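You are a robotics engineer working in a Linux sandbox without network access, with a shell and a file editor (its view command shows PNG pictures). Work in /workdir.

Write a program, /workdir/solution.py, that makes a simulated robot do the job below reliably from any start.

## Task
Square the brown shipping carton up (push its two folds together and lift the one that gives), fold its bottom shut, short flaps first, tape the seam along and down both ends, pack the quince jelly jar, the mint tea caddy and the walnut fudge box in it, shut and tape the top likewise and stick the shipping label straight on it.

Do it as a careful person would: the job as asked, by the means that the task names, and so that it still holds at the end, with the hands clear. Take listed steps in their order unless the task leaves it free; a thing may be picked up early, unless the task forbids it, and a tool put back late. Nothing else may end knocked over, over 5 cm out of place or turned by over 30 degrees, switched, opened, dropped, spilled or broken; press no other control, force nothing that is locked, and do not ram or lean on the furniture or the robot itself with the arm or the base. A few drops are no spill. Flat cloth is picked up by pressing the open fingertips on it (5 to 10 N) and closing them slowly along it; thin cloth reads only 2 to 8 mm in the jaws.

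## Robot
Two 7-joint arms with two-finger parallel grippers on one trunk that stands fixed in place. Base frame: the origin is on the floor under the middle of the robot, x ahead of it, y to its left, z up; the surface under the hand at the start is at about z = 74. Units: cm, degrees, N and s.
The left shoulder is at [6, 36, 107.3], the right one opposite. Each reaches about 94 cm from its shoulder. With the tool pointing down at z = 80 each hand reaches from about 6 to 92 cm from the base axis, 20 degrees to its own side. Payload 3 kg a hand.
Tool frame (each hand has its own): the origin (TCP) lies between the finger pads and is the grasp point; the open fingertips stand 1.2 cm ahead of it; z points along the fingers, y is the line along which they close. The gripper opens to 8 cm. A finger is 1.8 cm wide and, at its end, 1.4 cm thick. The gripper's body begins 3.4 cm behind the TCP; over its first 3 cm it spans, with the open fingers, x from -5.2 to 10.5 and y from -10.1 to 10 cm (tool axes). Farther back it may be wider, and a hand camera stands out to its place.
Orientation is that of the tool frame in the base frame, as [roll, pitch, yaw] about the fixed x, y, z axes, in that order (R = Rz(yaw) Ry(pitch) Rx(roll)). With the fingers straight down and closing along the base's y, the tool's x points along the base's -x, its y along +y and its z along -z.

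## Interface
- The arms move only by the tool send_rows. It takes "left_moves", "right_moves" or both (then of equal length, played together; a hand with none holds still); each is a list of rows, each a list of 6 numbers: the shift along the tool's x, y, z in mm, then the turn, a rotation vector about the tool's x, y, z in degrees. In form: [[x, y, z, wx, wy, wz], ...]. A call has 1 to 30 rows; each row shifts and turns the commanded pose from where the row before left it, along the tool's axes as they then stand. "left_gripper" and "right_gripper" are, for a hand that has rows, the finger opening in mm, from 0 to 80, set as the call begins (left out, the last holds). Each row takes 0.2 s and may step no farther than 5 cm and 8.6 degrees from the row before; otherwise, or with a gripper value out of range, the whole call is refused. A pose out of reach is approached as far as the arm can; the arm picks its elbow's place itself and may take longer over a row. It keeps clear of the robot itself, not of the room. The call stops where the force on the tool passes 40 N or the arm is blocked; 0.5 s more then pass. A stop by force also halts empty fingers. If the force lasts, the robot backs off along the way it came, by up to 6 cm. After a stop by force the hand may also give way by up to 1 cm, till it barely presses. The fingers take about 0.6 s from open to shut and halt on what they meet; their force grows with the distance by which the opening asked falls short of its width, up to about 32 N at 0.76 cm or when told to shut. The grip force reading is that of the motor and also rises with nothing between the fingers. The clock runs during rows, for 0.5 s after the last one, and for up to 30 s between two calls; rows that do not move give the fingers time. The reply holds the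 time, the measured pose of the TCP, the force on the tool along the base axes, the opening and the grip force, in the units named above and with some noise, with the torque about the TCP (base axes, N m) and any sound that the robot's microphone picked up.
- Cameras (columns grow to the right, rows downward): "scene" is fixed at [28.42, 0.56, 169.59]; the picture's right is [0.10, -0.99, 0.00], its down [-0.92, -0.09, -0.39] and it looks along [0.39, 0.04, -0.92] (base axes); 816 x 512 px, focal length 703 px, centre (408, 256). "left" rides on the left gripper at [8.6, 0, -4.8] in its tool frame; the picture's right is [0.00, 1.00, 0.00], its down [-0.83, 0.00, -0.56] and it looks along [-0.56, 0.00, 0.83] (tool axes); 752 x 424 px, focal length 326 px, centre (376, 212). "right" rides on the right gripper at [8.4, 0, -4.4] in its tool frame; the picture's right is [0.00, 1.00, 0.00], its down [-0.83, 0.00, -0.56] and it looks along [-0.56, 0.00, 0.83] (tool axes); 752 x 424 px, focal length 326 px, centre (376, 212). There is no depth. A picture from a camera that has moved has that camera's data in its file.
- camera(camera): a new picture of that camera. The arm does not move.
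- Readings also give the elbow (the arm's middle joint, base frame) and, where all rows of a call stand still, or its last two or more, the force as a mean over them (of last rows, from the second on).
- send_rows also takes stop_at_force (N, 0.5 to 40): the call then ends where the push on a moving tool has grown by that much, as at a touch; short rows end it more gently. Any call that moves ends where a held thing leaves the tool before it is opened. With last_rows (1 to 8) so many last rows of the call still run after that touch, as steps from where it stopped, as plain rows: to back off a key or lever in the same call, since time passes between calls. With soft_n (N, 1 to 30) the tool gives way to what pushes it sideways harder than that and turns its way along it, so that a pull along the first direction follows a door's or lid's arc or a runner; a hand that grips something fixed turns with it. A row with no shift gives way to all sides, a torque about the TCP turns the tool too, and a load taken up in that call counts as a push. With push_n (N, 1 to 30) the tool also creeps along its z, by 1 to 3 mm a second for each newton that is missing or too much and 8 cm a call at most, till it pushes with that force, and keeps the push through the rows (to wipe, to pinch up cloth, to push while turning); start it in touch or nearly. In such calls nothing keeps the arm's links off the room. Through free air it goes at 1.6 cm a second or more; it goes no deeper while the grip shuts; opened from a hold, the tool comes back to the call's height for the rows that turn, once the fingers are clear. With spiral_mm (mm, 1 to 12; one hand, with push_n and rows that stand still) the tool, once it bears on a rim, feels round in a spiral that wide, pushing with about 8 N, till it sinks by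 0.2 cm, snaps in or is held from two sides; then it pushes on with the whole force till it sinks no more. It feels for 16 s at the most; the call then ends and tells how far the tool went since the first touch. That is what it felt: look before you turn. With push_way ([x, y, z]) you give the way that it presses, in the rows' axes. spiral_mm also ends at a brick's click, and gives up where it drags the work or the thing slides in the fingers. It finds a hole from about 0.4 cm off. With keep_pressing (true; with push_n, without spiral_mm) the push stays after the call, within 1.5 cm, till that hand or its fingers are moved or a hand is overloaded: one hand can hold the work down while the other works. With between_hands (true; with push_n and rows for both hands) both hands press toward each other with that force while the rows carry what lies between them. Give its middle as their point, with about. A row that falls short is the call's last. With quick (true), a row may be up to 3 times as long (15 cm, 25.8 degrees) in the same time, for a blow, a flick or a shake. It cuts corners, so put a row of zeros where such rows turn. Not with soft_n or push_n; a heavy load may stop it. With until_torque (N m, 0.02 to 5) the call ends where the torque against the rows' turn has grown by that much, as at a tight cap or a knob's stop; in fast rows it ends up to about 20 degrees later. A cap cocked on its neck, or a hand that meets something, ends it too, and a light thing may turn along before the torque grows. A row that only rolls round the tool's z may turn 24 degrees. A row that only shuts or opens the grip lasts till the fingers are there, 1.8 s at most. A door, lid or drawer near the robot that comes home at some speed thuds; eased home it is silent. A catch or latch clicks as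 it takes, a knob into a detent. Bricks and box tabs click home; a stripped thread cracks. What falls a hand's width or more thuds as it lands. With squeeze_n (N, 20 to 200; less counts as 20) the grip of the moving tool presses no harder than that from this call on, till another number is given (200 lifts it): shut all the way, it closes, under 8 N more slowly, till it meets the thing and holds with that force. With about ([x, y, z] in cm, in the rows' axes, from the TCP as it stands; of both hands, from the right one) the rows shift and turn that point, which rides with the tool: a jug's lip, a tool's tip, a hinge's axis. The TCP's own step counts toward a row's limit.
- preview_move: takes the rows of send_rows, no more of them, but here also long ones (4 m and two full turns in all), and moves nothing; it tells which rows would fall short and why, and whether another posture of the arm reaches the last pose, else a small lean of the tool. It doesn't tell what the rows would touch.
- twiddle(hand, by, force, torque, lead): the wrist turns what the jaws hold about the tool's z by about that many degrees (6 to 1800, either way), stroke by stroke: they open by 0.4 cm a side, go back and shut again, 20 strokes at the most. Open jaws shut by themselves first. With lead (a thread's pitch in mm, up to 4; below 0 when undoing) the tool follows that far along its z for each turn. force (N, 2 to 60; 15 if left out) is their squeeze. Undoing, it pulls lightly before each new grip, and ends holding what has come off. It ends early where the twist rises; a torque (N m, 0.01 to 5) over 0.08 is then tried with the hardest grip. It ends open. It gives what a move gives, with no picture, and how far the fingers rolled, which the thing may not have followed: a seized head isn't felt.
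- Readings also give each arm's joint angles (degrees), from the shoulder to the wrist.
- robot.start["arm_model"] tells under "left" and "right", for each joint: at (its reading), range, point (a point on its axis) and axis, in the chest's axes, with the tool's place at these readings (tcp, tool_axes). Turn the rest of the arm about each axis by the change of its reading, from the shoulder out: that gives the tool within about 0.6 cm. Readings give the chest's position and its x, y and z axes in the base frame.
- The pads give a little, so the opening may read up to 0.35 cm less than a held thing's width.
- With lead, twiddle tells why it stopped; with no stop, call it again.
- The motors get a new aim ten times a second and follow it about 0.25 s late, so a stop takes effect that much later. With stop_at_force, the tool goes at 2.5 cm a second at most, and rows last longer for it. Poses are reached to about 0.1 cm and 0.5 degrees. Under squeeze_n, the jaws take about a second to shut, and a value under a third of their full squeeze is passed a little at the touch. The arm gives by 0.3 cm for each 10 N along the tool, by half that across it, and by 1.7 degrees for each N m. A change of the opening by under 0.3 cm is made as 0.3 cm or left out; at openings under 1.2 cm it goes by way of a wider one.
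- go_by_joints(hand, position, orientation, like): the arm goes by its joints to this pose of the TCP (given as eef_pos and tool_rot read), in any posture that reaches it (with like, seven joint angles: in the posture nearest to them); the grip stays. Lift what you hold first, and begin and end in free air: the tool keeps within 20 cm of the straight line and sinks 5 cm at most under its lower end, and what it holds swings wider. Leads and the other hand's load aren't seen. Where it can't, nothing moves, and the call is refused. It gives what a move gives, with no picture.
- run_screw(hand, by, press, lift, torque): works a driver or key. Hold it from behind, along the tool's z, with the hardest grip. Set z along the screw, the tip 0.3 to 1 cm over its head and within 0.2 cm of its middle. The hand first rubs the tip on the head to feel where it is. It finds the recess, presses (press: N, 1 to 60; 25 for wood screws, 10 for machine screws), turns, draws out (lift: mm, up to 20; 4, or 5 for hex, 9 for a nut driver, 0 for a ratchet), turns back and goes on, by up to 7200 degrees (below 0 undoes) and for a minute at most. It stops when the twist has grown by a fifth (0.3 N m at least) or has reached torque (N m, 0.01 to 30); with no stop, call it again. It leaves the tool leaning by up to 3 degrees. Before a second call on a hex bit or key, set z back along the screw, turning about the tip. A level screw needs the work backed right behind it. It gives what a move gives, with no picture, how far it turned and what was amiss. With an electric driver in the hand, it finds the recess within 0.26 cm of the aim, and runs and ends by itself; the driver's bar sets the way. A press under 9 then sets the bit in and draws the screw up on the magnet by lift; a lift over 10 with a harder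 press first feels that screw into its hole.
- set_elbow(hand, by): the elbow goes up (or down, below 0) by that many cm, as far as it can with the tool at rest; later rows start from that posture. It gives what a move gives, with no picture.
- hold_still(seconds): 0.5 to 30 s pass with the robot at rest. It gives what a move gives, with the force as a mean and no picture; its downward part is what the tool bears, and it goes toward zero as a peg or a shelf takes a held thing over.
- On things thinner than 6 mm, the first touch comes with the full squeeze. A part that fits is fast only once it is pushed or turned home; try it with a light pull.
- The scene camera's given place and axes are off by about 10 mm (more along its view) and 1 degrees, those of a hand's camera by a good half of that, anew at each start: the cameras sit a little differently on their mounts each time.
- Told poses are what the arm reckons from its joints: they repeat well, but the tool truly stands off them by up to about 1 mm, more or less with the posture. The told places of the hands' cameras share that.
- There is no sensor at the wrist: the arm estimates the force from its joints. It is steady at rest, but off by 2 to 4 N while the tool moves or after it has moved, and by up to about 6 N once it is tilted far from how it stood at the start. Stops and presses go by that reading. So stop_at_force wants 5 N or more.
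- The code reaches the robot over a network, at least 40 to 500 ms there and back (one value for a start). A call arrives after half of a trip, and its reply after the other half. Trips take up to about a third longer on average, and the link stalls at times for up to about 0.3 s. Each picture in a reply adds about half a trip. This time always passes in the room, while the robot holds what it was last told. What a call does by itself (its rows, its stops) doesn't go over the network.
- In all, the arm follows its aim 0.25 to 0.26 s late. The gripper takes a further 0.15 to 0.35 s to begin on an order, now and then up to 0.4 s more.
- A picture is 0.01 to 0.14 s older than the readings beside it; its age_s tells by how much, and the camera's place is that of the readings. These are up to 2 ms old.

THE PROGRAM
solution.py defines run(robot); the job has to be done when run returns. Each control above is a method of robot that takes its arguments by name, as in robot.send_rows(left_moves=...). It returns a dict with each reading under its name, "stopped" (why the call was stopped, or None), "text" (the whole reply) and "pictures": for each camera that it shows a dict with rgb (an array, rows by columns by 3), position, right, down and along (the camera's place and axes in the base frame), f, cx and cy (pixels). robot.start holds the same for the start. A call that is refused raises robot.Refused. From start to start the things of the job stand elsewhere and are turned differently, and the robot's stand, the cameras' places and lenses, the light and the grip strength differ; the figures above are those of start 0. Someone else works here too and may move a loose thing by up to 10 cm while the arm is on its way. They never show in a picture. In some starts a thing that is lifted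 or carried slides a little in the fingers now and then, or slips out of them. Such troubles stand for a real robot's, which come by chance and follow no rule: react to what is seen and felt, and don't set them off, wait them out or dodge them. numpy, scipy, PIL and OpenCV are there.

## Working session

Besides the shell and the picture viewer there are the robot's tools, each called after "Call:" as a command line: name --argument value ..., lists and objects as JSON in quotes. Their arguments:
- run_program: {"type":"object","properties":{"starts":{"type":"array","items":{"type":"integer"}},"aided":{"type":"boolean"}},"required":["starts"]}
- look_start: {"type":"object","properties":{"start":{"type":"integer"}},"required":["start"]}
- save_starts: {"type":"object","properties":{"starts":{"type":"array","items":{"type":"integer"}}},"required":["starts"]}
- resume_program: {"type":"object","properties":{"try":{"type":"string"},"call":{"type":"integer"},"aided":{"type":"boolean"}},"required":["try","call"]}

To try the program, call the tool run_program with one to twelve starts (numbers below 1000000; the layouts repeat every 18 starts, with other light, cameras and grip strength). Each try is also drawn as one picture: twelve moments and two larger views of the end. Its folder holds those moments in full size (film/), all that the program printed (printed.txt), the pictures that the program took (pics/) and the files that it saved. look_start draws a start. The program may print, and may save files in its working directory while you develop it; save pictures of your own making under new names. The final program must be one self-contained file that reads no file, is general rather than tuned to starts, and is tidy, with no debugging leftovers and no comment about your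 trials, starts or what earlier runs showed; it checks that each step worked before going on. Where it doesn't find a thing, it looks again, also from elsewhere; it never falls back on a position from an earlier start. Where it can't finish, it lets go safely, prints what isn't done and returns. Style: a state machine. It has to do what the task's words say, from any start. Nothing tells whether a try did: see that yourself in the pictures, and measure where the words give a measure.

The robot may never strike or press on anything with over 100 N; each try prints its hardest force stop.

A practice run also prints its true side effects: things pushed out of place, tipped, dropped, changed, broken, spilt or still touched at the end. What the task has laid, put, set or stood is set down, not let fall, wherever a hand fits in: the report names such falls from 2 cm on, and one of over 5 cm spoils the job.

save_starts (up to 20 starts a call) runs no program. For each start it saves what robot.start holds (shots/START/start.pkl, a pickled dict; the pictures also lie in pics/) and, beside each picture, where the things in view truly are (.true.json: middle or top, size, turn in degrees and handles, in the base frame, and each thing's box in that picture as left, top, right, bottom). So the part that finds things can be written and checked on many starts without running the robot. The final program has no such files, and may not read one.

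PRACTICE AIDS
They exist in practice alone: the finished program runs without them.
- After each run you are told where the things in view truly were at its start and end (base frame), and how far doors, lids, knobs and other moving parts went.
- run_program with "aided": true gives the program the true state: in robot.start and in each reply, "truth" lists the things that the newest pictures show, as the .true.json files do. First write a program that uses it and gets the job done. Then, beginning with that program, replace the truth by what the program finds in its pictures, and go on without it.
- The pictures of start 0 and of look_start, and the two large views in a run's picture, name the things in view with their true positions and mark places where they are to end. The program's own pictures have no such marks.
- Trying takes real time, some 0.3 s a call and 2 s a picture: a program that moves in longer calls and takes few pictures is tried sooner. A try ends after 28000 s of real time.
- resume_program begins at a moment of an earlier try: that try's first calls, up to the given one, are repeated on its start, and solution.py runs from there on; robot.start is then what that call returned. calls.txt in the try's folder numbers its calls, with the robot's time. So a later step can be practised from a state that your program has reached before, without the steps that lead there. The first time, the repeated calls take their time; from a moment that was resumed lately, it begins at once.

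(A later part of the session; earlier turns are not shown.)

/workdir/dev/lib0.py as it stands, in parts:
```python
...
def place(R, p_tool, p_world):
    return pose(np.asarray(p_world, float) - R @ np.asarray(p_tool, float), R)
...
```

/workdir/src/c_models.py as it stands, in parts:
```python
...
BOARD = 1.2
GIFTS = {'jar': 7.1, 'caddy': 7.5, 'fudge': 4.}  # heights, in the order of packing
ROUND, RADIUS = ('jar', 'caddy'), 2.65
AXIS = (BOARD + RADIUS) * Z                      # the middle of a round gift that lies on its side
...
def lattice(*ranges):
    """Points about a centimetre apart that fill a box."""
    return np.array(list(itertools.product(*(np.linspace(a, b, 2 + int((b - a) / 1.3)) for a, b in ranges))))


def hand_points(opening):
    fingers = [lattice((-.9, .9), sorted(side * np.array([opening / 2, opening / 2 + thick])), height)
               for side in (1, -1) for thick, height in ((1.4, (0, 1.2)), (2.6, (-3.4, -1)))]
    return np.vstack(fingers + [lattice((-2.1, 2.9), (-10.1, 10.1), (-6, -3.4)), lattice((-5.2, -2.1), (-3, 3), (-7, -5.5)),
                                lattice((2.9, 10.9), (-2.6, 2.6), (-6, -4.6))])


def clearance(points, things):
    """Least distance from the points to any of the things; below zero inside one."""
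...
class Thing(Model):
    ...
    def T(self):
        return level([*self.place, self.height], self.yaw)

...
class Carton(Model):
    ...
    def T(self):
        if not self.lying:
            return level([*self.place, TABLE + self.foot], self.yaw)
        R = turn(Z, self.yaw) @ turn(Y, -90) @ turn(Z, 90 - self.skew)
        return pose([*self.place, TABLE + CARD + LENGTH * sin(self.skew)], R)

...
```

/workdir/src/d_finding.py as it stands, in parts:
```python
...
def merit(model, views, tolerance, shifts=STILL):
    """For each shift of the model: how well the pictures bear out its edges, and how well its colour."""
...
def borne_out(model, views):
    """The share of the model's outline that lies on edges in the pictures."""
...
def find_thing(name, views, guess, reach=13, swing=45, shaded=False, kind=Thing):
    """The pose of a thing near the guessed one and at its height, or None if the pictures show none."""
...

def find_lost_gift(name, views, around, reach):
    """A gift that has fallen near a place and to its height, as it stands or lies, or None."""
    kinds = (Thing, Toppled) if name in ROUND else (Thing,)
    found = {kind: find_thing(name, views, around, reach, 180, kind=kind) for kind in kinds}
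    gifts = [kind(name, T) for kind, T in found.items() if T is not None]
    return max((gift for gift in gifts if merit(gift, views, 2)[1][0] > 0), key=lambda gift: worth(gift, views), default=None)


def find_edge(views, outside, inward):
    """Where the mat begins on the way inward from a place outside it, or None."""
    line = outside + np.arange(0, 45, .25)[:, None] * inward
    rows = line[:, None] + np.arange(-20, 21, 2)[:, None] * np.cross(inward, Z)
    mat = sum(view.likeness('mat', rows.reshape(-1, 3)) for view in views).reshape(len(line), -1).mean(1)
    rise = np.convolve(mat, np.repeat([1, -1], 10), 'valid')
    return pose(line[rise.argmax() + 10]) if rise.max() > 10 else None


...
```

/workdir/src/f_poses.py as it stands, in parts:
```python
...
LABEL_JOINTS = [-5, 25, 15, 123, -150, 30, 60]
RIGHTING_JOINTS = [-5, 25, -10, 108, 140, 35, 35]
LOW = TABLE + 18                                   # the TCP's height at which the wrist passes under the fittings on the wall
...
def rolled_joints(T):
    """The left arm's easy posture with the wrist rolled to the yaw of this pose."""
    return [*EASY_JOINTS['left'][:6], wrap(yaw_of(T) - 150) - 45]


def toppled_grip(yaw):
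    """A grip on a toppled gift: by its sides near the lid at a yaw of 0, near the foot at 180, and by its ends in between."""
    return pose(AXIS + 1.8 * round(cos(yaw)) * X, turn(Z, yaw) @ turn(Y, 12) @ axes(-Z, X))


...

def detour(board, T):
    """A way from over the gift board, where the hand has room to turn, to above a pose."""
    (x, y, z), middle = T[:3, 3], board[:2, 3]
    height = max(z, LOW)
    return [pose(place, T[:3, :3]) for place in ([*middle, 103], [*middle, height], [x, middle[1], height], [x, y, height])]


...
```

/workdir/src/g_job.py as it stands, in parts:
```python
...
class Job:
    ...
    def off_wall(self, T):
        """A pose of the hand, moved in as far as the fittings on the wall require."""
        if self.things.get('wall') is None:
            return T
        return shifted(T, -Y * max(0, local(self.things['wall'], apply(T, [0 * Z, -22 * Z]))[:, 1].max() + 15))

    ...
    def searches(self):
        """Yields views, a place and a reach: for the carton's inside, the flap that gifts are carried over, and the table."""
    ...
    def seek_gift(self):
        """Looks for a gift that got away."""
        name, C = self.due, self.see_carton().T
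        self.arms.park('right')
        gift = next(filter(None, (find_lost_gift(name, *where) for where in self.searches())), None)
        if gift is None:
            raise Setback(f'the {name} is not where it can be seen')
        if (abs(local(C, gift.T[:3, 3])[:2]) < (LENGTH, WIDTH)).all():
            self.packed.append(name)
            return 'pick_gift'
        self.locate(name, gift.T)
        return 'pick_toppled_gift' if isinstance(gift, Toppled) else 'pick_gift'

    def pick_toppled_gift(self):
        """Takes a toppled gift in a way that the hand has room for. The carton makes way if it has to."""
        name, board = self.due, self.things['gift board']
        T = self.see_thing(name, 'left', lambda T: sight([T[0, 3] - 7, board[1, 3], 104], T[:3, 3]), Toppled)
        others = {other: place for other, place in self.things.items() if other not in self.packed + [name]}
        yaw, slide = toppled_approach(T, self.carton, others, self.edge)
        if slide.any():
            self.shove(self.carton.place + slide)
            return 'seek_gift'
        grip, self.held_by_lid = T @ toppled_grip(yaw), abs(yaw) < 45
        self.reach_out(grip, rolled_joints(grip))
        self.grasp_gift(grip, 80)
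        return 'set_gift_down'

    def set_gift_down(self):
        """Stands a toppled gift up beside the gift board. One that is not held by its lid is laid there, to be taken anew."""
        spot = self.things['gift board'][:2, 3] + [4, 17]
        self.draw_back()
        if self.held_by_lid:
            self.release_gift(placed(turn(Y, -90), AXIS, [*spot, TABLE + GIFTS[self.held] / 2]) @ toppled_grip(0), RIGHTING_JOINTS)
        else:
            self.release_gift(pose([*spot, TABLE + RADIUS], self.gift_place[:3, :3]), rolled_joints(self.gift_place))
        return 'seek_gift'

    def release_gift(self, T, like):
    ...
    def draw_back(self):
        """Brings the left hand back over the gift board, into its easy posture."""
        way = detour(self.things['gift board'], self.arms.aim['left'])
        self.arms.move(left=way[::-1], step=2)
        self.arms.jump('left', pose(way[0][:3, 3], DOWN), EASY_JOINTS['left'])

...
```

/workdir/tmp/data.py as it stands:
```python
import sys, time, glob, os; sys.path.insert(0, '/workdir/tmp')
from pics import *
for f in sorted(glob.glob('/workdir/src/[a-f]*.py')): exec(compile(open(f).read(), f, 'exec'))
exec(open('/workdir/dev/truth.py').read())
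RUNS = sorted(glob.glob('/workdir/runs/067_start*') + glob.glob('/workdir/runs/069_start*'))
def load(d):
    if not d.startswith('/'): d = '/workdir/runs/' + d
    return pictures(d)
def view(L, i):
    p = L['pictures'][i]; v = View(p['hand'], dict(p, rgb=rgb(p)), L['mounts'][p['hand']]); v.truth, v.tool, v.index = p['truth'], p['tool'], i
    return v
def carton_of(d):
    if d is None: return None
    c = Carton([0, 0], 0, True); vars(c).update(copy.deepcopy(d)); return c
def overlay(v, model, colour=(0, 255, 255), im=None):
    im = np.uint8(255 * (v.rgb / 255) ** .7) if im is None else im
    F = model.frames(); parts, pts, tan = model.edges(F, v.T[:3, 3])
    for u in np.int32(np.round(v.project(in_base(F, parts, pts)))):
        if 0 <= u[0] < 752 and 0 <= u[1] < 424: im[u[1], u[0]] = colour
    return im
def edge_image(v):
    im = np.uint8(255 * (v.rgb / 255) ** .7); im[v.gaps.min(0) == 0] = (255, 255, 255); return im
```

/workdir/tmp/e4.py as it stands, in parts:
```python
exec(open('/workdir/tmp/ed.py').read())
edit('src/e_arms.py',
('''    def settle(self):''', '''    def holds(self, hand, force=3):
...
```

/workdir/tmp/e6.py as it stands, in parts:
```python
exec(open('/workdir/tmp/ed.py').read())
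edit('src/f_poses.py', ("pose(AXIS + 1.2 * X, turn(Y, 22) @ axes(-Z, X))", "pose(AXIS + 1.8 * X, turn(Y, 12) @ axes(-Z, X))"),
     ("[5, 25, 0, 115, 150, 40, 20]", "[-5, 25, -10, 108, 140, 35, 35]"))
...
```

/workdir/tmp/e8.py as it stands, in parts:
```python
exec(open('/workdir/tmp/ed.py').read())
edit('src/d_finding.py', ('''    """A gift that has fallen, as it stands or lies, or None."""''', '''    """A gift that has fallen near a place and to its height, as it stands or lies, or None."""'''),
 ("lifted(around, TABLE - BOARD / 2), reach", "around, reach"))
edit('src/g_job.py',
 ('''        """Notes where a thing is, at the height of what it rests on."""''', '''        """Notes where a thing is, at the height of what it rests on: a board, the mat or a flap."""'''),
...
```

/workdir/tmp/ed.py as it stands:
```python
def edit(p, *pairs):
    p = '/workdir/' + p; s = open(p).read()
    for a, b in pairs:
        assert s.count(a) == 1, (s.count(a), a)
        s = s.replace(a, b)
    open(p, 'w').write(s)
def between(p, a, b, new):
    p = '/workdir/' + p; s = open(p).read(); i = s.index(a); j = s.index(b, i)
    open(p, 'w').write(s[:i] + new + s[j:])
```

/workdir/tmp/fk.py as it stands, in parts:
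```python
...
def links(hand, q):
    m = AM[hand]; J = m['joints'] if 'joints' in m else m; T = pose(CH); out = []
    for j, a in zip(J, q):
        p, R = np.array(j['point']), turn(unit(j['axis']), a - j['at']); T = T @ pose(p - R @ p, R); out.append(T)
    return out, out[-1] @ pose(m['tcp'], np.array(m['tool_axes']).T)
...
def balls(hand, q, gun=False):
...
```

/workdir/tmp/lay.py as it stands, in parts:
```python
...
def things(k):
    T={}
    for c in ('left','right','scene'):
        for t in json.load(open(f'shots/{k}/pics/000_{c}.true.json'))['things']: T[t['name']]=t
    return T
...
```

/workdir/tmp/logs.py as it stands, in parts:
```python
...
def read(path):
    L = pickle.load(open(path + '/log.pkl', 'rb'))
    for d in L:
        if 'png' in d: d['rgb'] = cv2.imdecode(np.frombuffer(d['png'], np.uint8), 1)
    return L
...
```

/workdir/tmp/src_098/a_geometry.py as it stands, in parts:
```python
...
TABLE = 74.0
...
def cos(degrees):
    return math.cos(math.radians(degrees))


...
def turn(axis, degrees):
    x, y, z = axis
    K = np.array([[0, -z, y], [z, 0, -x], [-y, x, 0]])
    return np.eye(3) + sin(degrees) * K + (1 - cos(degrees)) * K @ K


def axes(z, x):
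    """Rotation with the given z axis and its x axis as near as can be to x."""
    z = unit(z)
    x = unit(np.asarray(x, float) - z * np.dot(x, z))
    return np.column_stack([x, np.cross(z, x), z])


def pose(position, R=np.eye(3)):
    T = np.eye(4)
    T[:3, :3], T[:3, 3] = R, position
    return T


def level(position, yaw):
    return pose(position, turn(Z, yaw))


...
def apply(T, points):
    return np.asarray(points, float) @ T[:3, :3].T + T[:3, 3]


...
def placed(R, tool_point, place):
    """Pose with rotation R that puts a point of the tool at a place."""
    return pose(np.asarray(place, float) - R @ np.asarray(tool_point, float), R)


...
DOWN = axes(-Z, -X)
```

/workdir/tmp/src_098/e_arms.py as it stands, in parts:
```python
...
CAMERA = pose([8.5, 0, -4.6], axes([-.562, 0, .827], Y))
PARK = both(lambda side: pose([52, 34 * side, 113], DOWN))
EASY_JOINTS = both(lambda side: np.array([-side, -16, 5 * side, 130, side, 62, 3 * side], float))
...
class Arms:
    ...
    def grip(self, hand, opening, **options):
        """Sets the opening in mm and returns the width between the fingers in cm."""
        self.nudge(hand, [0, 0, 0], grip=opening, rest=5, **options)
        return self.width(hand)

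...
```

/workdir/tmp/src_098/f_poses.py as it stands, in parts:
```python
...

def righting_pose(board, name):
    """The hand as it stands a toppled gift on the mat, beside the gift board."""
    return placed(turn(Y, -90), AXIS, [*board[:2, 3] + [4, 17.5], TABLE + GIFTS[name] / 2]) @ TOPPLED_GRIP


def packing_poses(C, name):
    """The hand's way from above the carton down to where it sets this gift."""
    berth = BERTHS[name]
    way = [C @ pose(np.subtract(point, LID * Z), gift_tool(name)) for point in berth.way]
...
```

```bash
cd /workdir && export OMP_NUM_THREADS=1 && cat > tmp/w3.py <<'E'
src = open('/workdir/tmp/fk.py').read().split("if __name__")[0]; exec(src)
RANGE = np.array(AM['left']['range']); print(RANGE.tolist())
def ik(T, like, w=.02):
    def res(q):
        A = links('left', q)[1]
        return np.r_[A[:3, 3] - T[:3, 3], 30 * Rotation.from_matrix(A[:3, :3] @ T[:3, :3].T).as_rotvec(), w * .1 * (q - like)]
    r = least_squares(res, np.clip(like, RANGE[:, 0] + 3.1, RANGE[:, 1] - 3.1), bounds=(RANGE[:, 0] + 3, RANGE[:, 1] - 3))
    return r.x, np.linalg.norm(r.fun[:6])
if __name__ == '__main__':
  for off in (-15, -20, -28):
    print('off', off)
    for bx, by in ((62, 19), (77, 19), (68, 23), (62, 39), (77, 39)):
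        spot = np.array([bx + 4, by + 17]); h = math.degrees(math.atan2(spot[1] - 36, spot[0] - 6)) + off
        G = placed(turn(Z, h) @ turn(Y, -90), AXIS, [*spot, TABLE + 3.75]) @ toppled_grip(0)
        hub = pose([bx, by + 11, 101], G[:3, :3]); q0, e0 = ik(pose(hub[:3, 3], DOWN), EASY_JOINTS['left']); q1, e1 = ik(hub, np.array(RIGHTING_JOINTS, float)); q2, e2 = ik(G, q1)
        B = np.vstack([np.vstack(list(balls('left', q0 + s * (q1 - q0)).values())) for s in np.linspace(0, 1, 11)])
        P = np.array([links('left', q0 + s * (q1 - q0))[1][:3, 3] for s in np.linspace(0, 1, 11)])
        E = np.vstack(list(balls('left', q2).values()))
        print(bx, by, 'h%.0f' % h, q1.round().astype(int), q2.round().astype(int), 'err %.1f' % max(e0, e1, e2), 'sweep y %.0f..%.0f zmin %.0f tcp y %.0f z %.0f | end ymax %.0f zmin %.0f' % ((B[:, 1] - B[:, 3]).min() - by, (B[:, 1] + B[:, 3]).max() - by, (B[:, 2] - B[:, 3]).min(), P[:, 1].min() - by, P[:, 2].min(), (E[:, 1] + E[:, 3]).max() - by, (E[:, 2] - E[:, 3]).min()))
E
python3 tmp/w3.py
```

```text
[[-164.0, 164.0], [-99.0, 99.0], [-164.0, 164.0], [6.0, 174.0], [-164.0, 164.0], [-33.0, 179.0], [-209.0, 119.0]]
off -15
62 19 h-15 [-82 -23  87 145 161  48  34] [-161  -39  157  131  161   70   18] err 0.9 sweep y -3..24 zmin 99 tcp y 1 z 101 | end ymax 32 zmin 78
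77 19 h-15 [  8  21  -5 112 159  33  17] [  3  51  -6  98 158  50  16] err 0.0 sweep y -3..25 zmin 99 tcp y 1 z 101 | end ymax 32 zmin 78
68 23 h-12 [ 40  10 -40 132 161  40  19] [  6  42 -13 119 161  62  15] err 0.1 sweep y -2..24 zmin 98 tcp y 2 z 100 | end ymax 31 zmin 78
62 39 h3 [ -5   1 -11 140 161  41  12] [-12  39 -10 125 160  64  12] err 0.0 sweep y -5..22 zmin 97 tcp y 3 z 100 | end ymax 27 zmin 78
77 39 h-0 [ -1  23 -12 110 156  34  22] [ -8  55 -11  91 159  48  21] err 0.0 sweep y -5..22 zmin 99 tcp y 1 z 101 | end ymax 28 zmin 78
off -20
62 19 h-20 [  4  -1  -1 143 155  43  15] [ -2  37  -4 130 152  67   9] err 0.0 sweep y -1..27 zmin 98 tcp y 3 z 100 | end ymax 34 zmin 78
77 19 h-20 [  6  21  -3 113 150  35  23] [  1  52  -5  98 150  52  19] err 0.0 sweep y -2..26 zmin 99 tcp y 2 z 101 | end ymax 32 zmin 78
68 23 h-17 [  3   8  -4 132 153  41  18] [ -3  42  -6 118 152  61  13] err 0.0 sweep y -1..26 zmin 98 tcp y 3 z 100 | end ymax 33 zmin 78
62 39 h-2 [ -6   2 -11 140 152  43  18] [-13  40 -11 124 153  66  14] err 0.0 sweep y -5..23 zmin 97 tcp y 4 z 100 | end ymax 28 zmin 78
77 39 h-5 [ -3  23 -11 111 148  37  27] [-10  55 -10  91 151  50  24] err 0.0 sweep y -4..22 zmin 98 tcp y 2 z 101 | end ymax 28 zmin 78
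off -28
62 19 h-28 [  3   0  -2 143 141  46  23] [ -4  38  -5 128 141  68  12] err 0.0 sweep y -1..28 zmin 98 tcp y 4 z 100 | end ymax 36 zmin 78
77 19 h-28 [  3  21  -2 113 137  40  31] [ -2  52  -4  96 138  54  24] err 0.0 sweep y -2..28 zmin 98 tcp y 2 z 101 | end ymax 34 zmin 78
68 23 h-25 [  1   8  -4 132 140  45  25] [ -5  43  -6 116 141  63  17] err 0.0 sweep y -1..27 zmin 98 tcp y 4 z 100 | end ymax 34 zmin 78
62 39 h-10 [ -8   2 -13 140 139  47  25] [-15  41 -11 122 143  68  17] err 0.0 sweep y -5..24 zmin 97 tcp y 4 z 100 | end ymax 30 zmin 78
77 39 h-13 [ -6  23 -10 111 135  42  35] [-12  56 -10  90 140  54  29] err 0.0 sweep y -4..24 zmin 98 tcp y 3 z 100 | end ymax 29 zmin 78
```

```bash
cd /workdir && export OMP_NUM_THREADS=1 && python3 - <<'E'
exec(open('/workdir/tmp/ed.py').read())
edit('src/f_poses.py',
("RIGHTING_JOINTS = [-5, 25, -10, 108, 140, 35, 35]", "RIGHTING_JOINTS = [0, 10, -8, 125, 150, 40, 20]"),
("""    \"\"\"A way from over the gift board, where the hand has room to turn, to above a pose.\"\"\"
    (x, y, z), middle = T[:3, 3], board[:2, 3]
""", """    \"\"\"A way from beside the gift board, where the hand has room to turn, to above a pose.\"\"\"
    (x, y, z), middle = T[:3, 3], board[:2, 3] + [0, 11]
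"""),
("[*middle, 103]", "[*middle, 101]"),
("def detour(", '''def righting_pose(board, name):
    """The hand as it stands a toppled gift beside the gift board. It points well to the right of the arm, as the wrist needs."""
    x, y = board[:2, 3] + [-3, 17]
    heading = math.degrees(math.atan2(y - SHOULDER[1], x - SHOULDER[0])) - 20
    return level([x, y, TABLE], heading) @ placed(turn(Y, -90), AXIS, [7, 0, GIFTS[name] / 2]) @ toppled_grip(0)


def detour('''))
edit('src/e_arms.py', ("PARK = both", "SHOULDER = (6, 36)   # of the left arm\nPARK = both"))
edit('src/g_job.py',
("""        spot = self.things['gift board'][:2, 3] + [4, 17]
        self.draw_back()
        if self.held_by_lid:
            self.release_gift(placed(turn(Y, -90), AXIS, [*spot, TABLE + GIFTS[self.held] / 2]) @ toppled_grip(0), RIGHTING_JOINTS)
        else:
            self.release_gift(pose([*spot, TABLE + RADIUS], self.gift_place[:3, :3]), rolled_joints(self.gift_place))
""", """        board, grip = self.things['gift board'], self.gift_place
        self.draw_back()
        if self.held_by_lid:
            self.release_gift(righting_pose(board, self.held), RIGHTING_JOINTS)
        else:
            self.release_gift(pose(board[:3, 3] + [4, 17, RADIUS], grip[:3, :3]), rolled_joints(grip))
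"""),
("Brings the left hand back over the gift board, into its easy posture.", "Brings the left hand back from the work, into its easy posture."))
E
python3 build.py shadow --until raise_flaps --resume 098_start85 220
```

```text
shadow 1914 lines
```

Call:
resume_program --try "098_start85" --call 220 --aided true

```text
start 85: the program ran to its end; ended at 743 s after 80 calls; force stops 0; side effects: none; picture: runs/101_start85/film.png
truly, at the start (base frame, cm): brown shipping carton middle [69.2, 1.5, 74.2], turned -90.0 degrees; quince jelly jar middle [77.0, 20.5, 78.7], turned 76.0 degrees; brown shipping carton inside top [64.7, 1.5, 81.8], turned -90.0 degrees; mint tea caddy middle [67.8, 22.7, 78.9], turned 77.0 degrees; walnut fudge box middle [58.6, 24.9, 77.2], turned 76.0 degrees; shipping label middle [78.7, -33.5, 82.7], turned -87.0 degrees; brown shipping carton back wall middle [69.2, -13.5, 75.1], turned to 178.0 degrees (shut 90.0, open 0.0); brown shipping carton back bottom flap middle [60.3, -13.5, 75.1], turned to 0.0 degrees (shut 90.0, open 0.0); label feeder middle [81.3, -33.4, 78.9], turned -87.0 degrees; brown shipping carton back top flap middle [78.1, -13.5, 75.1], turned to 0.0 degrees (shut 90.0, open 0.0); mailing board middle [72.0, -41.1, 74.6], turned -87.0 degrees; red tape gun middle [70.8, -46.3, 78.1], turned 3.0 degrees; brown shipping carton left bottom flap middle [60.7, 5.0, 74.8], turned to 0.0 degrees (shut 90.0, open 0.0); gift board middle [67.8, 22.7, 74.6], turned 76.0 degrees; brown shipping carton front bottom flap middle [60.3, 1.5, 74.2], turned to 0.0 degrees (shut 90.0, open 0.0); brown shipping carton left wall middle [69.2, 5.0, 74.8], turned to 2.0 degrees (shut 90.0, open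 0.0)
truly, at the end (base frame, cm): brown shipping carton middle [64.3, 1.9, 79.2], turned -6.0 degrees; quince jelly jar middle [64.3, -1.8, 77.9], turned 84.0 degrees; brown shipping carton inside top [63.5, -5.8, 74.8], turned -6.0 degrees; mint tea caddy middle [69.7, -4.9, 78.5], turned 174.0 degrees; walnut fudge box middle [63.0, -8.9, 76.4], turned 84.0 degrees; shipping label middle [78.7, -33.5, 82.7], turned -87.0 degrees; brown shipping carton back top flap middle [62.8, -17.1, 85.5], turned to -71.5 degrees (shut 90.0, open 0.0); brown shipping carton left top flap middle [52.7, -4.6, 87.7], turned to 0.2 degrees (shut 90.0, open 0.0); brown shipping carton back wall middle [63.2, -13.5, 79.2], turned to 92.5 degrees (shut 90.0, open 0.0); brown shipping carton front top flap middle [64.7, 5.5, 85.5], turned to -72.2 degrees (shut 90.0, open 0.0); red tape gun middle [69.8, -46.3, 78.1], turned 3.0 degrees; gift board middle [67.8, 22.7, 74.6], turned 76.0 degrees; brown shipping carton right top flap middle [75.0, -7.0, 87.7], turned to -1.5 degrees (shut 90.0, open 0.0); mailing board middle [72.0, -41.1, 74.6], turned -87.0 degrees; brown shipping carton left wall middle [52.6, -4.6, 79.2], turned to 87.5 degrees (shut 90.0, open 0.0)
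truly, parts that move: brown shipping carton back wall turns from 90 (shut) to 0 (open) degrees: 178 at the start, 92.5 to 178 on the way, 92.5 at the end; brown shipping carton back bottom flap turns from 90 (shut) to 0 (open) degrees: 0 at the start, 0 to 90.2 on the way, 90.1 at the end; brown shipping carton back top flap turns from 90 (shut) to 0 (open) degrees: 0 at the start, -71.5 to 0 on the way, -71.5 at the end; brown shipping carton left bottom flap turns from 90 (shut) to 0 (open) degrees: 0 at the start, 0 to 89.9 on the way, 89.9 at the end; brown shipping carton front bottom flap turns from 90 (shut) to 0 (open) degrees: 0 at the start, 0 to 90.2 on the way, 90.2 at the end; brown shipping carton left wall turns from 90 (shut) to 0 (open) degrees: 2 at the start, 2 to 87.5 on the way, 87.5 at the end; brown shipping carton left top flap turns from 90 (shut) to 0 (open) degrees: 0.2 at the start, 0.2 to 0.2 on the way, 0.2 at the end; brown shipping carton front top flap turns from 90 (shut) to 0 (open) degrees: -72.2 at the start, -79.5 to -72.2 on the way, -72.2 at the end
Not done: shutting the top, taping the top, sticking the label on. Last trouble: None.
```

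```bash
cd /workdir && export OMP_NUM_THREADS=1 && sed -n '/== set_gift_down/,/== put_gift/p' runs/101_start85/trace.txt | head -42 | cut -c1-130; python3 build.py shadow --until raise_flaps --resume 098_start77 224
```

```text
== set_gift_down 0 after call 244
 #245 618s draw_back:1636  L 67.9,33.6,101.0 F0,-1,0 w5.09/17 q16,15,-12,110,-11,54,86 e33 
 #246 621s draw_back:1637 JUMP L 67.9,33.7,101.0 F1,-2,1 w5.09/17 q4,16,-2,107,1,57,2 e35 
 #247 626s reach_out:1630 JUMP L 67.9,33.6,101.0 F1,-0,-1 w5.09/17 q-1,8,0,132,154,40,17 e36 
 #248 628s reach_out:1631  L 71.6,37.7,92.0 F-0,0,-2 w5.09/16 q0,24,-6,125,151,50,17 e37 
 #249 630s release_gift:1620  L 71.5,37.7,82.6 F0,-0,-0 w5.09/17 q-1,37,-6,121,154,59,13 e37 
 #250 633s release_gift:1621  L 71.7,37.7,79.9 F1,0,-1 w5.09/16 q-1,41,-5,119,155,61,12 e37 STOP stopped in row 12 (left hand): th
 #251 635s release_gift:1622  L 71.6,37.7,79.9 F1,1,-1 w7.99/0 q-1,41,-5,120,155,61,12 e37 
 #252 636s release_gift:1624  L 66.9,39.1,80.6 F2,0,-2 w7.99/0 q-3,36,-6,129,153,65,10 e38 
 #253 640s draw_back:1636  L 68.0,33.6,101.0 F2,1,-1 w7.99/0 q2,8,-2,132,153,40,18 e36 
 #254 644s draw_back:1637 JUMP L 67.9,33.7,101.0 F-2,-1,-1 w7.99/0 q5,16,-3,107,1,57,2 e35 
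== seek_gift 1 after call 254
 #255 647s look:1060  L 54.9,9.5,109.0 F-1,-2,0 w7.99/0 q16,-1,12,118,3,60,-34 e32 R 55.1,-21.2,109.0 F-1,-1,-0 w8.00/0 q28,-8,-12
   > carton ST 63.8,-5.8 y-6.3 s92 4,-71,-1,-72/90,90,90,90 sh0.79 t1  TRUE ST 63.7,-5.8 y-6.3 s92 0,-72,0,-72/90,90,90,90
 #258 651s seek_gift:1584  R 52.0,-34.0,113.1 F-0,2,0 w8.00/0 q15,-18,-12,128,-4,69,6 e-38 
 #259 653s look:1060  L 61.6,-8.5,105.4 F-0,-1,0 w7.99/0 q31,31,11,77,-6,72,36 e23 
 #261 655s look:1060  L 62.3,-0.7,105.3 F-1,-0,0 w7.99/0 q25,23,10,90,-4,67,29 e26 
   > caddy Thi None sh0.92 col-0.99  TRUE 71.7,37.7 y75.0 t0
   > caddy Top None sh0.42 col0.00  TRUE 71.7,37.7 y75.0 t0
   > caddy Thi None sh0.44 col-0.28  TRUE 71.7,37.7 y75.0 t0
   > caddy Top None sh0.43 col0.00  TRUE 71.7,37.7 y75.0 t0
 #263 658s look:1060  L 60.6,14.3,101.4 F-1,-3,2 w7.99/0 q8,10,14,115,-3,55,-56 e32 
   > caddy Thi None sh0.16 col0.00  TRUE 71.7,37.7 y75.0 t0
   > caddy Top None sh0.51 col0.00  TRUE 71.7,37.7 y75.0 t0
 #265 662s look:1060  L 66.7,22.6,100.3 F-0,-1,2 w7.99/0 q9,21,3,99,1,68,12 e32 
   > caddy Thi 71.5,37.3,73.4 y0.0 sh0.83 col0.97  TRUE 71.7,37.7 y75.0 t0
   > caddy Top None sh0.39 col0.98  TRUE 71.7,37.7 y75.0 t0
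== pick_gift 0 after call 266
 #267 664s look:1060  L 71.5,37.4,90.8 F-0,0,2 w7.99/0 q-2,29,0,102,-1,49,-14 e37 
   > caddy Thi 71.7,37.7,72.8 y0.0 sh0.97 col0.97  TRUE 71.7,37.7 y75.0 t0
 #269 665s grasp_gift:1535  L 71.8,37.7,85.3 F0,1,2 w6.79/0 q-2,35,0,102,-0,42,-15 e37 
 #270 668s grasp_gift:1536  L 71.8,37.7,80.8 F-1,-2,1 w6.79/0 q-2,40,0,102,-0,38,-15 e37 
 #271 670s grasp_gift:1539  L 71.8,37.7,80.8 F-1,-2,0 w5.16/17 q-2,40,0,102,-0,38,-15 e37 
 #272 673s pick_gift:1528  L 71.7,37.8,100.3 F0,-0,-0 w5.16/17 q-2,22,1,98,-0,59,-15 e37 
== put_gift 0 after call 272
shadow 1914 lines
```

Call:
resume_program --try "098_start77" --call 224 --aided true

```text
start 77: the program ran to its end; ended at 980 s after 199 calls; force stops 0; side effects: none; picture: runs/102_start77/film.png
truly, at the start (base frame, cm): brown shipping carton middle [69.2, 1.5, 74.2], turned -90.0 degrees; quince jelly jar middle [61.9, 22.7, 78.7], turned -83.0 degrees; brown shipping carton inside top [64.7, 1.5, 81.8], turned -90.0 degrees; mint tea caddy middle [71.3, 23.9, 78.9], turned -83.0 degrees; walnut fudge box middle [80.7, 25.1, 77.2], turned -83.0 degrees; shipping label middle [76.6, -31.2, 82.7], turned -88.0 degrees; brown shipping carton back bottom flap middle [60.3, -13.5, 75.1], turned to 0.0 degrees (shut 90.0, open 0.0); brown shipping carton back wall middle [69.2, -13.5, 75.1], turned to 178.0 degrees (shut 90.0, open 0.0); gift board middle [71.3, 23.9, 74.6], turned -83.0 degrees; brown shipping carton front bottom flap middle [60.3, 1.5, 74.2], turned to 0.0 degrees (shut 90.0, open 0.0); brown shipping carton left bottom flap middle [60.7, 5.0, 74.8], turned to 0.0 degrees (shut 90.0, open 0.0); brown shipping carton back top flap middle [78.1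, -13.5, 75.1], turned to 0.0 degrees (shut 90.0, open 0.0); label feeder middle [79.2, -31.1, 78.9], turned -88.0 degrees; brown shipping carton left wall middle [69.2, 5.0, 74.8], turned to 2.0 degrees (shut 90.0, open 0.0); mailing board middle [69.8, -38.6, 74.6], turned -88.0 degrees; red tape gun middle [68.6, -43.8, 78.1], turned 2.0 degrees
truly, at the end (base frame, cm): brown shipping carton middle [64.2, 1.4, 79.2], turned -6.0 degrees; quince jelly jar middle [64.2, -2.1, 77.9], turned -96.0 degrees; brown shipping carton inside top [63.5, -6.2, 74.8], turned -6.0 degrees; mint tea caddy middle [79.2, 1.2, 76.6], turned 62.0 degrees; walnut fudge box middle [80.7, 25.1, 77.2], turned -83.0 degrees; shipping label middle [76.6, -31.2, 82.7], turned -88.0 degrees; brown shipping carton back top flap middle [63.0, -17.5, 85.5], turned to -72.0 degrees (shut 90.0, open 0.0); brown shipping carton left top flap middle [52.7, -5.1, 87.7], turned to 0.1 degrees (shut 90.0, open 0.0); red tape gun middle [68.2, -44.3, 78.1], turned 2.0 degrees; brown shipping carton back wall middle [63.4, -13.9, 79.2], turned to 92.6 degrees (shut 90.0, open 0.0); brown shipping carton front top flap middle [64.6, 5.0, 85.5], turned to -71.6 degrees (shut 90.0, open 0.0); mailing board middle [69.8, -38.6, 74.6], turned -88.0 degrees; brown shipping carton right top flap middle [74.9, -7.3, 87.7], turned to 0.2 degrees (shut 90.0, open 0.0); label feeder middle [79.2, -31.1, 78.9], turned -88.0 degrees; gift board middle [71.3, 23.9, 74.6], turned -83.0 degrees; brown shipping carton left wall middle [52.7, -5.1, 79.2], turned to 87.4 degrees (shut 90.0, open 0.0)
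truly, parts that move: brown shipping carton back bottom flap turns from 90 (shut) to 0 (open) degrees: 0 at the start, -1.5 to 90.4 on the way, 90.2 at the end; brown shipping carton back wall turns from 90 (shut) to 0 (open) degrees: 178 at the start, 45 to 178 on the way, 92.6 at the end; brown shipping carton front bottom flap turns from 90 (shut) to 0 (open) degrees: 0 at the start, -2 to 90.3 on the way, 90.2 at the end; brown shipping carton left bottom flap turns from 90 (shut) to 0 (open) degrees: 0 at the start, -1.1 to 149.4 on the way, 89.9 at the end; brown shipping carton back top flap turns from 90 (shut) to 0 (open) degrees: 0 at the start, -120.2 to 1.2 on the way, -72 at the end; brown shipping carton left wall turns from 90 (shut) to 0 (open) degrees: 2 at the start, 2 to 135 on the way, 87.4 at the end; brown shipping carton left top flap turns from 90 (shut) to 0 (open) degrees: 0 at the start, 0 to 0.1 on the way, 0.1 at the end; brown shipping carton front top flap turns from 90 (shut) to 0 (open) degrees: 0 at the start, -119.6 to 1.4 on the way, -71.6 at the end
! pick_toppled_gift #249 a pose was out of reach
! pick_toppled_gift #276 a pose was out of reach
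? caddy pick_gift #295 Thi None sh0.12 col0.00  TRUE 79.2,1.2 y-28.0 t89
? caddy pick_gift #297 Thi None sh0.69 col-0.49  TRUE 79.2,1.2 y-28.0 t89
? caddy pick_gift #299 Thi None sh0.75 col-0.66  TRUE 79.2,1.2 y-28.0 t89
? caddy pick_gift #301 Thi None sh0.69 col-0.60  TRUE 79.2,1.2 y-28.0 t89
! pick_gift #301 the caddy is not where it can be seen
? caddy pick_gift #325 Thi None sh0.12 col0.00  TRUE 79.2,1.2 y-28.0 t89
? caddy pick_gift #327 Thi None sh0.72 col-0.50  TRUE 79.2,1.2 y-28.0 t89
? caddy pick_gift #329 Thi None sh0.79 col-0.66  TRUE 79.2,1.2 y-28.0 t89
? caddy pick_gift #331 Thi None sh0.75 col-0.66  TRUE 79.2,1.2 y-28.0 t89
! pick_gift #331 the caddy is not where it can be seen
! pick_toppled_gift #357 a pose was out of reach
! pick_toppled_gift #384 a pose was out of reach
? caddy pick_gift #409 Thi None sh0.08 col-0.11  TRUE 79.2,1.2 y-28.0 t89
? caddy pick_gift #411 Thi None sh0.69 col-0.50  TRUE 79.2,1.2 y-28.0 t89
? caddy pick_gift #413 Thi None sh0.78 col-0.66  TRUE 79.2,1.2 y-28.0 t89
? caddy pick_gift #415 Thi None sh0.71 col-0.63  TRUE 79.2,1.2 y-28.0 t89
! pick_gift #415 the caddy is not where it can be seen
Not done: packing the gifts, shutting the top, taping the top, sticking the label on. Last trouble: the caddy is not where it can be seen.
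```

```bash
cd /workdir && sed -n '1,/== recover/p' runs/102_start77/trace.txt | tail -24 | cut -c1-230; grep -E "caddy (Thi|Top) [0-9]" runs/102_start77/trace.txt | cut -c1-100
```

```text
   > caddy Top None sh0.29 col0.00  TRUE 79.2,1.2 y-28.0 t89
 #234 627s look:1060  L 64.9,15.5,101.4 F-0,0,1 w7.97/0 q22,16,-4,106,1,58,-62 e30 
   > caddy Thi None sh0.58 col0.48  TRUE 79.2,1.2 y-28.0 t89
   > caddy Top None sh0.48 col0.54  TRUE 79.2,1.2 y-28.0 t89
 #236 631s look:1060  L 71.0,23.9,100.3 F0,2,0 w7.97/0 q24,29,-17,88,10,73,5 e29 
   > caddy Thi None sh0.58 col0.43  TRUE 79.2,1.2 y-28.0 t89
   > caddy Top None sh0.23 col0.76  TRUE 79.2,1.2 y-28.0 t89
 #238 635s look:1060  L 64.8,32.2,101.4 F1,2,1 w7.97/0 q32,12,-30,114,7,56,79 e32 
   > caddy Thi None sh0.12 col0.00  TRUE 79.2,1.2 y-28.0 t89
   > caddy Top 58.3,56.5,73.4 y-178.8 sh0.68 col0.00  TRUE 79.2,1.2 y-28.0 t89
 #240 641s look:1060  L 76.8,15.5,101.3 F0,2,1 w7.97/0 q18,38,-3,71,2,71,-64 e28 
   > caddy Thi None sh0.50 col0.76  TRUE 79.2,1.2 y-28.0 t89
   > caddy Top 79.3,1.9,73.4 y153.5 sh0.89 col0.58  TRUE 79.2,1.2 y-28.0 t89
== pick_toppled_gift 0 after call 241
 #242 642s look:1060  L 74.9,15.6,99.8 F1,2,1 w7.97/0 q21,34,-6,82,6,64,-59 e28 
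   > caddy Top 79.3,1.6,72.8 y145.2 sh0.82 col0.59  TRUE 79.2,1.2 y-28.0 t89
 #244 644s look:1060  L 74.9,15.6,99.8 F0,3,1 w7.97/0 q20,34,-6,81,6,64,-60 e28 
   > caddy Top 79.2,1.3,72.8 y154.0 sh0.93 col0.29  TRUE 79.2,1.2 y-28.0 t89
 #246 645s look:1060  L 74.8,15.5,99.8 F1,3,1 w7.97/0 q20,33,-6,82,6,63,-60 e28 
   > caddy Top 79.2,1.4,72.8 y153.5 sh0.98 col0.45  TRUE 79.2,1.2 y-28.0 t89
 #248 649s reach_out:1630 JUMP L 71.2,34.9,101.0 F-0,0,2 w7.97/0 q-6,29,8,85,-4,78,-178 e37 
 #249 654s reach_out:1631  L 80.5,21.4,92.0 F1,2,1 w7.97/0 q8,70,9,26,-6,96,-170 e30  left hand out of reach, approached as far as the arm can: row 18 (row 18: the arm is stretched; short by 2.0 cm and 0.0 degrees)
!! SETBACK pick_toppled_gift a pose was out of reach
== recover 0 after call 249
   > caddy Top 58.3,56.5,73.4 y-178.8 sh0.68 col0.00  TRUE 79.2,1.2 y-28.0 t89
   > caddy Top 79.3,1.9,73.4 y153.5 sh0.89 col0.58  TRUE 79.2,1.2 y-28.0 t89
   > caddy Top 79.3,1.6,72.8 y145.2 sh0.82 col0.59  TRUE 79.2,1.2 y-28.0 t89
   > caddy Top 79.2,1.3,72.8 y154.0 sh0.93 col0.29  TRUE 79.2,1.2 y-28.0 t89
   > caddy Top 79.2,1.4,72.8 y153.5 sh0.98 col0.45  TRUE 79.2,1.2 y-28.0 t89
   > caddy Top 79.1,2.0,73.4 y152.7 sh0.77 col0.57  TRUE 79.2,1.2 y-28.0 t89
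   > caddy Top 79.3,1.4,72.8 y147.3 sh0.93 col0.45  TRUE 79.2,1.2 y-28.0 t89
   > caddy Thi 74.4,6.3,73.4 y0.0 sh0.64 col0.48  TRUE 79.2,1.2 y-28.0 t89
   > caddy Top 51.5,56.5,73.4 y-0.5 sh0.64 col0.00  TRUE 79.2,1.2 y-28.0 t89
   > caddy Thi 76.7,5.8,73.4 y0.0 sh0.61 col0.52  TRUE 79.2,1.2 y-28.0 t89
   > caddy Top 51.3,56.5,73.4 y-175.8 sh0.67 col0.00  TRUE 79.2,1.2 y-28.0 t89
   > caddy Top 79.0,2.0,73.4 y150.4 sh0.70 col0.41  TRUE 79.2,1.2 y-28.0 t89
   > caddy Top 79.2,1.4,72.8 y147.4 sh0.89 col0.60  TRUE 79.2,1.2 y-28.0 t89
   > caddy Top 51.2,56.5,73.4 y-177.8 sh0.63 col0.00  TRUE 79.2,1.2 y-28.0 t89
   > caddy Top 78.9,2.1,73.4 y149.9 sh0.70 col0.38  TRUE 79.2,1.2 y-28.0 t89
   > caddy Top 79.2,1.5,72.8 y147.0 sh0.86 col0.59  TRUE 79.2,1.2 y-28.0 t89
   > caddy Top 51.2,56.5,73.4 y179.9 sh0.66 col0.00  TRUE 79.2,1.2 y-28.0 t89
   > caddy Thi 75.6,5.9,73.4 y0.0 sh0.64 col0.64  TRUE 79.2,1.2 y-28.0 t89
```

```bash
cd /workdir && export OMP_NUM_THREADS=1 && python3 - <<'E'
exec(open('/workdir/tmp/ed.py').read())
between('src/d_finding.py', 'def find_lost_gift', 'def find_edge', '''def find_lost_gift(name, views, around, reach):
    """The ways in which a gift may stand or lie near a place and at its height, each with the share of it that is borne out."""
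    kinds = (Thing, Toppled) if name in ROUND else (Thing,)
    found = {kind: find_thing(name, views, around, reach, 180, kind=kind) for kind in kinds}
    gifts = [kind(name, T) for kind, T in found.items() if T is not None]
    return {gift: borne_out(gift, views) for gift in gifts if merit(gift, views, 2)[1][0] > 0}


''')
between('src/f_poses.py', 'def toppled_grip', 'def righting_pose', '''def toppled_grip(yaw, lean):
    """A grip on a toppled gift: by its sides near the lid at a yaw of 0, near the foot at 180, and by its ends in between."""
    return pose(AXIS + 1.8 * round(cos(yaw)) * X, turn(Z, yaw) @ turn(Y, lean) @ axes(-Z, X))


def toppled_approach(T, carton, things, edge):
    """The yaw and lean of a grip that the hand has room for at a toppled gift, and the least slide of the carton that this takes."""
    hand = np.vstack([hand_points(8), WRIST + lattice((-5, 5), (-5, 5), (0, 0))])
    floor = lattice((-11.4, 11.4), (-7.9, 7.9), (.5, .5))
    slides = sorted(map(np.array, itertools.product((0, -2.5, -5, -7.5, -10), repeat=2)), key=np.linalg.norm)
    for yaws, slide in itertools.product([(0, 25, -25, 180, 155, -155), (90, -90)], slides):
        C = level([*carton.place + slide, TABLE], carton.yaw)
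        if slide.any() and (C[0, 3] < edge + 7 or clearance(apply(C, floor), things) < .3):
            continue
        for lean, yaw in itertools.product((12, -12), yaws):
            grip = T @ toppled_grip(yaw, lean)
            way = np.vstack([apply(grip, hand) + height * Z for height in (0, 4, 8, 12)])
            if np.linalg.norm(apply(grip, WRIST)[:2] - SHOULDER) < REACH and clearance(way, {**things, 'open carton': C}) > 0:
                return yaw, lean, slide
    raise Setback('the hand has no room at the fallen gift')


''')
edit('src/f_poses.py', ("@ toppled_grip(0)", "@ toppled_grip(0, 12)"))
edit('src/e_arms.py', ("SHOULDER = (6, 36)   # of the left arm\n", "WRIST = -21 * Z\nSHOULDER, REACH = (6, 36), 79   # the left shoulder, and how far from it the wrist gets over the table\n"))
edit('src/g_job.py',
("apply(T, [0 * Z, -22 * Z])", "apply(T, [0 * Z, WRIST])"),
("""        gift = next(filter(None, (find_lost_gift(name, *where) for where in self.searches())), None)
        if gift is None:
            raise Setback(f'the {name} is not where it can be seen')
""", """        found = {}
        for where in self.searches():
            found.update(find_lost_gift(name, *where))
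            if max(found.values(), default=0) > .8:
                break
        if not found:
            raise Setback(f'the {name} is not where it can be seen')
        gift = max(found, key=found.get)
"""),
("yaw, slide = toppled_approach", "yaw, lean, slide = toppled_approach"),
("T @ toppled_grip(yaw), abs(yaw) < 45", "T @ toppled_grip(yaw, lean), abs(yaw) < 45 and lean > 0"))
E
cat > tmp/w4.py <<'E'
exec(open('/workdir/tmp/data.py').read())
class Setback(Exception): pass
run = sys.argv[1]; L = load(run); name, st = [s for k, s in sorted(L['saves'].items()) if s[0] == 'put_gift'][0]
things = {k: v for k, v in st['things'].items() if k not in ('jar', 'caddy')}; things['wall'] = find_edge([view(L, i) for i in range(8)], [78, 85, 74.], -Y)
c = carton_of(st['carton']); print(c.place, st['edge'], things['gift board'][:2, 3], things['wall'][1, 3])
def t(x, y, yaw):
    try: a, l, s = toppled_approach(level([x, y, TABLE - BOARD], yaw), c, things, st['edge']); return '%4d%s%s' % (a, '+-'[l < 0], ('%.0f/%.0f' % tuple(-s) if s.any() else '').ljust(5))
    except Setback: return '    X     '
print(t(79.2, 1.3, 152))
side = things['wall'][1, 3]; cy = c.place[1]
for x, y in [(68, side - 2), (68, side - 5), (82, side - 4), (88, 35), (60, cy + 12), (68, cy + 12), (65, cy + 17), (79, cy + 13), (82, cy + 5)]:
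    print('%.0f,%.0f' % (x, y), *[t(x, y, a) for a in range(0, 360, 45)], flush=True)
E
time python3 tmp/w4.py 098_start77
```

```text
[63.85505145 -6.32828272] 51.25 [71.27096531 23.85055631] 54.0
-155-2/-0 
68,52  -90+      -155+       180+       155+        90+        25+         0+       -25+     
68,49  -90+       180+       180+       180+        90+         0+         0+         0+     
82,50  -90+      -155+       180+          X        90+        25+         0+          X     
88,35  180+       155+        90+         0+         0+       -25+       -90+       180+     
60,6     X        25+2/8      0+-0/8      X          X      -155+2/8    180+-0/8      X     
68,6   90+5/8     25+-0/8     0+-0/8      X       -90+5/8   -155+-0/8   180+-0/8      X     
65,11   90+0/5     25+-0/2     0+-0/2   -25+0/5    -90+0/5   -155+-0/2   180+-0/2   155+0/5  
79,7    0-5/0      0-5/0      0+2/2   -155-5/0    180-5/0    180-5/0    180+2/2     25-5/0  
82,-1     X          X          X          X          X          X          X          X     
real	0m11.271s
user	0m11.164s
sys	0m0.060s
```

```bash
cd /workdir && python3 build.py shadow --until raise_flaps --resume 098_start77 224
```

```text
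shadow 1921 lines
```

Call:
resume_program --try "098_start77" --call 224 --aided true

```text
start 77: the program ran to its end; ended at 973 s after 159 calls; force stops 0; side effects: none; picture: runs/103_start77/film.png
truly, at the start (base frame, cm): brown shipping carton middle [69.2, 1.5, 74.2], turned -90.0 degrees; quince jelly jar middle [61.9, 22.7, 78.7], turned -83.0 degrees; brown shipping carton inside top [64.7, 1.5, 81.8], turned -90.0 degrees; mint tea caddy middle [71.3, 23.9, 78.9], turned -83.0 degrees; walnut fudge box middle [80.7, 25.1, 77.2], turned -83.0 degrees; shipping label middle [76.6, -31.2, 82.7], turned -88.0 degrees; brown shipping carton back bottom flap middle [60.3, -13.5, 75.1], turned to 0.0 degrees (shut 90.0, open 0.0); brown shipping carton back wall middle [69.2, -13.5, 75.1], turned to 178.0 degrees (shut 90.0, open 0.0); gift board middle [71.3, 23.9, 74.6], turned -83.0 degrees; brown shipping carton front bottom flap middle [60.3, 1.5, 74.2], turned to 0.0 degrees (shut 90.0, open 0.0); brown shipping carton left bottom flap middle [60.7, 5.0, 74.8], turned to 0.0 degrees (shut 90.0, open 0.0); brown shipping carton back top flap middle [78.1, -13.5, 75.1], turned to 0.0 degrees (shut 90.0, open 0.0); label feeder middle [79.2, -31.1, 78.9], turned -88.0 degrees; brown shipping carton left wall middle [69.2, 5.0, 74.8], turned to 2.0 degrees (shut 90.0, open 0.0); mailing board middle [69.8, -38.6, 74.6], turned -88.0 degrees; red tape gun middle [68.6, -43.8, 78.1], turned 2.0 degrees
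truly, at the end (base frame, cm): brown shipping carton middle [64.6, 1.3, 79.2], turned -8.0 degrees; quince jelly jar middle [64.5, -2.4, 77.9], turned -99.0 degrees; brown shipping carton inside top [63.4, -6.3, 74.8], turned -8.0 degrees; mint tea caddy middle [69.6, -5.9, 78.5], turned -85.0 degrees; walnut fudge box middle [62.9, -9.4, 76.4], turned -98.0 degrees; shipping label middle [76.6, -31.2, 82.7], turned -88.0 degrees; brown shipping carton back top flap middle [62.5, -17.6, 85.5], turned to -71.9 degrees (shut 90.0, open 0.0); brown shipping carton left top flap middle [52.7, -4.8, 87.7], turned to 0.2 degrees (shut 90.0, open 0.0); brown shipping carton back wall middle [63.0, -14.0, 79.2], turned to 92.6 degrees (shut 90.0, open 0.0); red tape gun middle [68.2, -44.3, 78.1], turned 2.0 degrees; brown shipping carton front top flap middle [65.1, 4.9, 85.5], turned to -71.6 degrees (shut 90.0, open 0.0); mailing board middle [69.8, -38.6, 74.6], turned -88.0 degrees; brown shipping carton right top flap middle [74.9, -8.0, 87.7], turned to -1.5 degrees (shut 90.0, open 0.0); label feeder middle [79.2, -31.1, 78.9], turned -88.0 degrees; gift board middle [71.3, 23.9, 74.6], turned -83.0 degrees; brown shipping carton left wall middle [52.7, -4.8, 79.2], turned to 87.4 degrees (shut 90.0, open 0.0)
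truly, parts that move: brown shipping carton back bottom flap turns from 90 (shut) to 0 (open) degrees: 0 at the start, 0 to 90.2 on the way, 90.2 at the end; brown shipping carton back wall turns from 90 (shut) to 0 (open) degrees: 178 at the start, 92.6 to 178 on the way, 92.6 at the end; brown shipping carton front bottom flap turns from 90 (shut) to 0 (open) degrees: 0 at the start, 0 to 90.2 on the way, 90.1 at the end; brown shipping carton left bottom flap turns from 90 (shut) to 0 (open) degrees: 0 at the start, 0 to 89.9 on the way, 89.9 at the end; brown shipping carton back top flap turns from 90 (shut) to 0 (open) degrees: 0 at the start, -72 to 0 on the way, -71.9 at the end; brown shipping carton left wall turns from 90 (shut) to 0 (open) degrees: 2 at the start, 2 to 87.4 on the way, 87.4 at the end; brown shipping carton left top flap turns from 90 (shut) to 0 (open) degrees: 0.1 at the start, -0.4 to 0.3 on the way, 0.2 at the end; brown shipping carton front top flap turns from 90 (shut) to 0 (open) degrees: -71.6 at the start, -79.3 to -71.5 on the way, -71.6 at the end
Not done: shutting the top, taping the top, sticking the label on. Last trouble: None.
```

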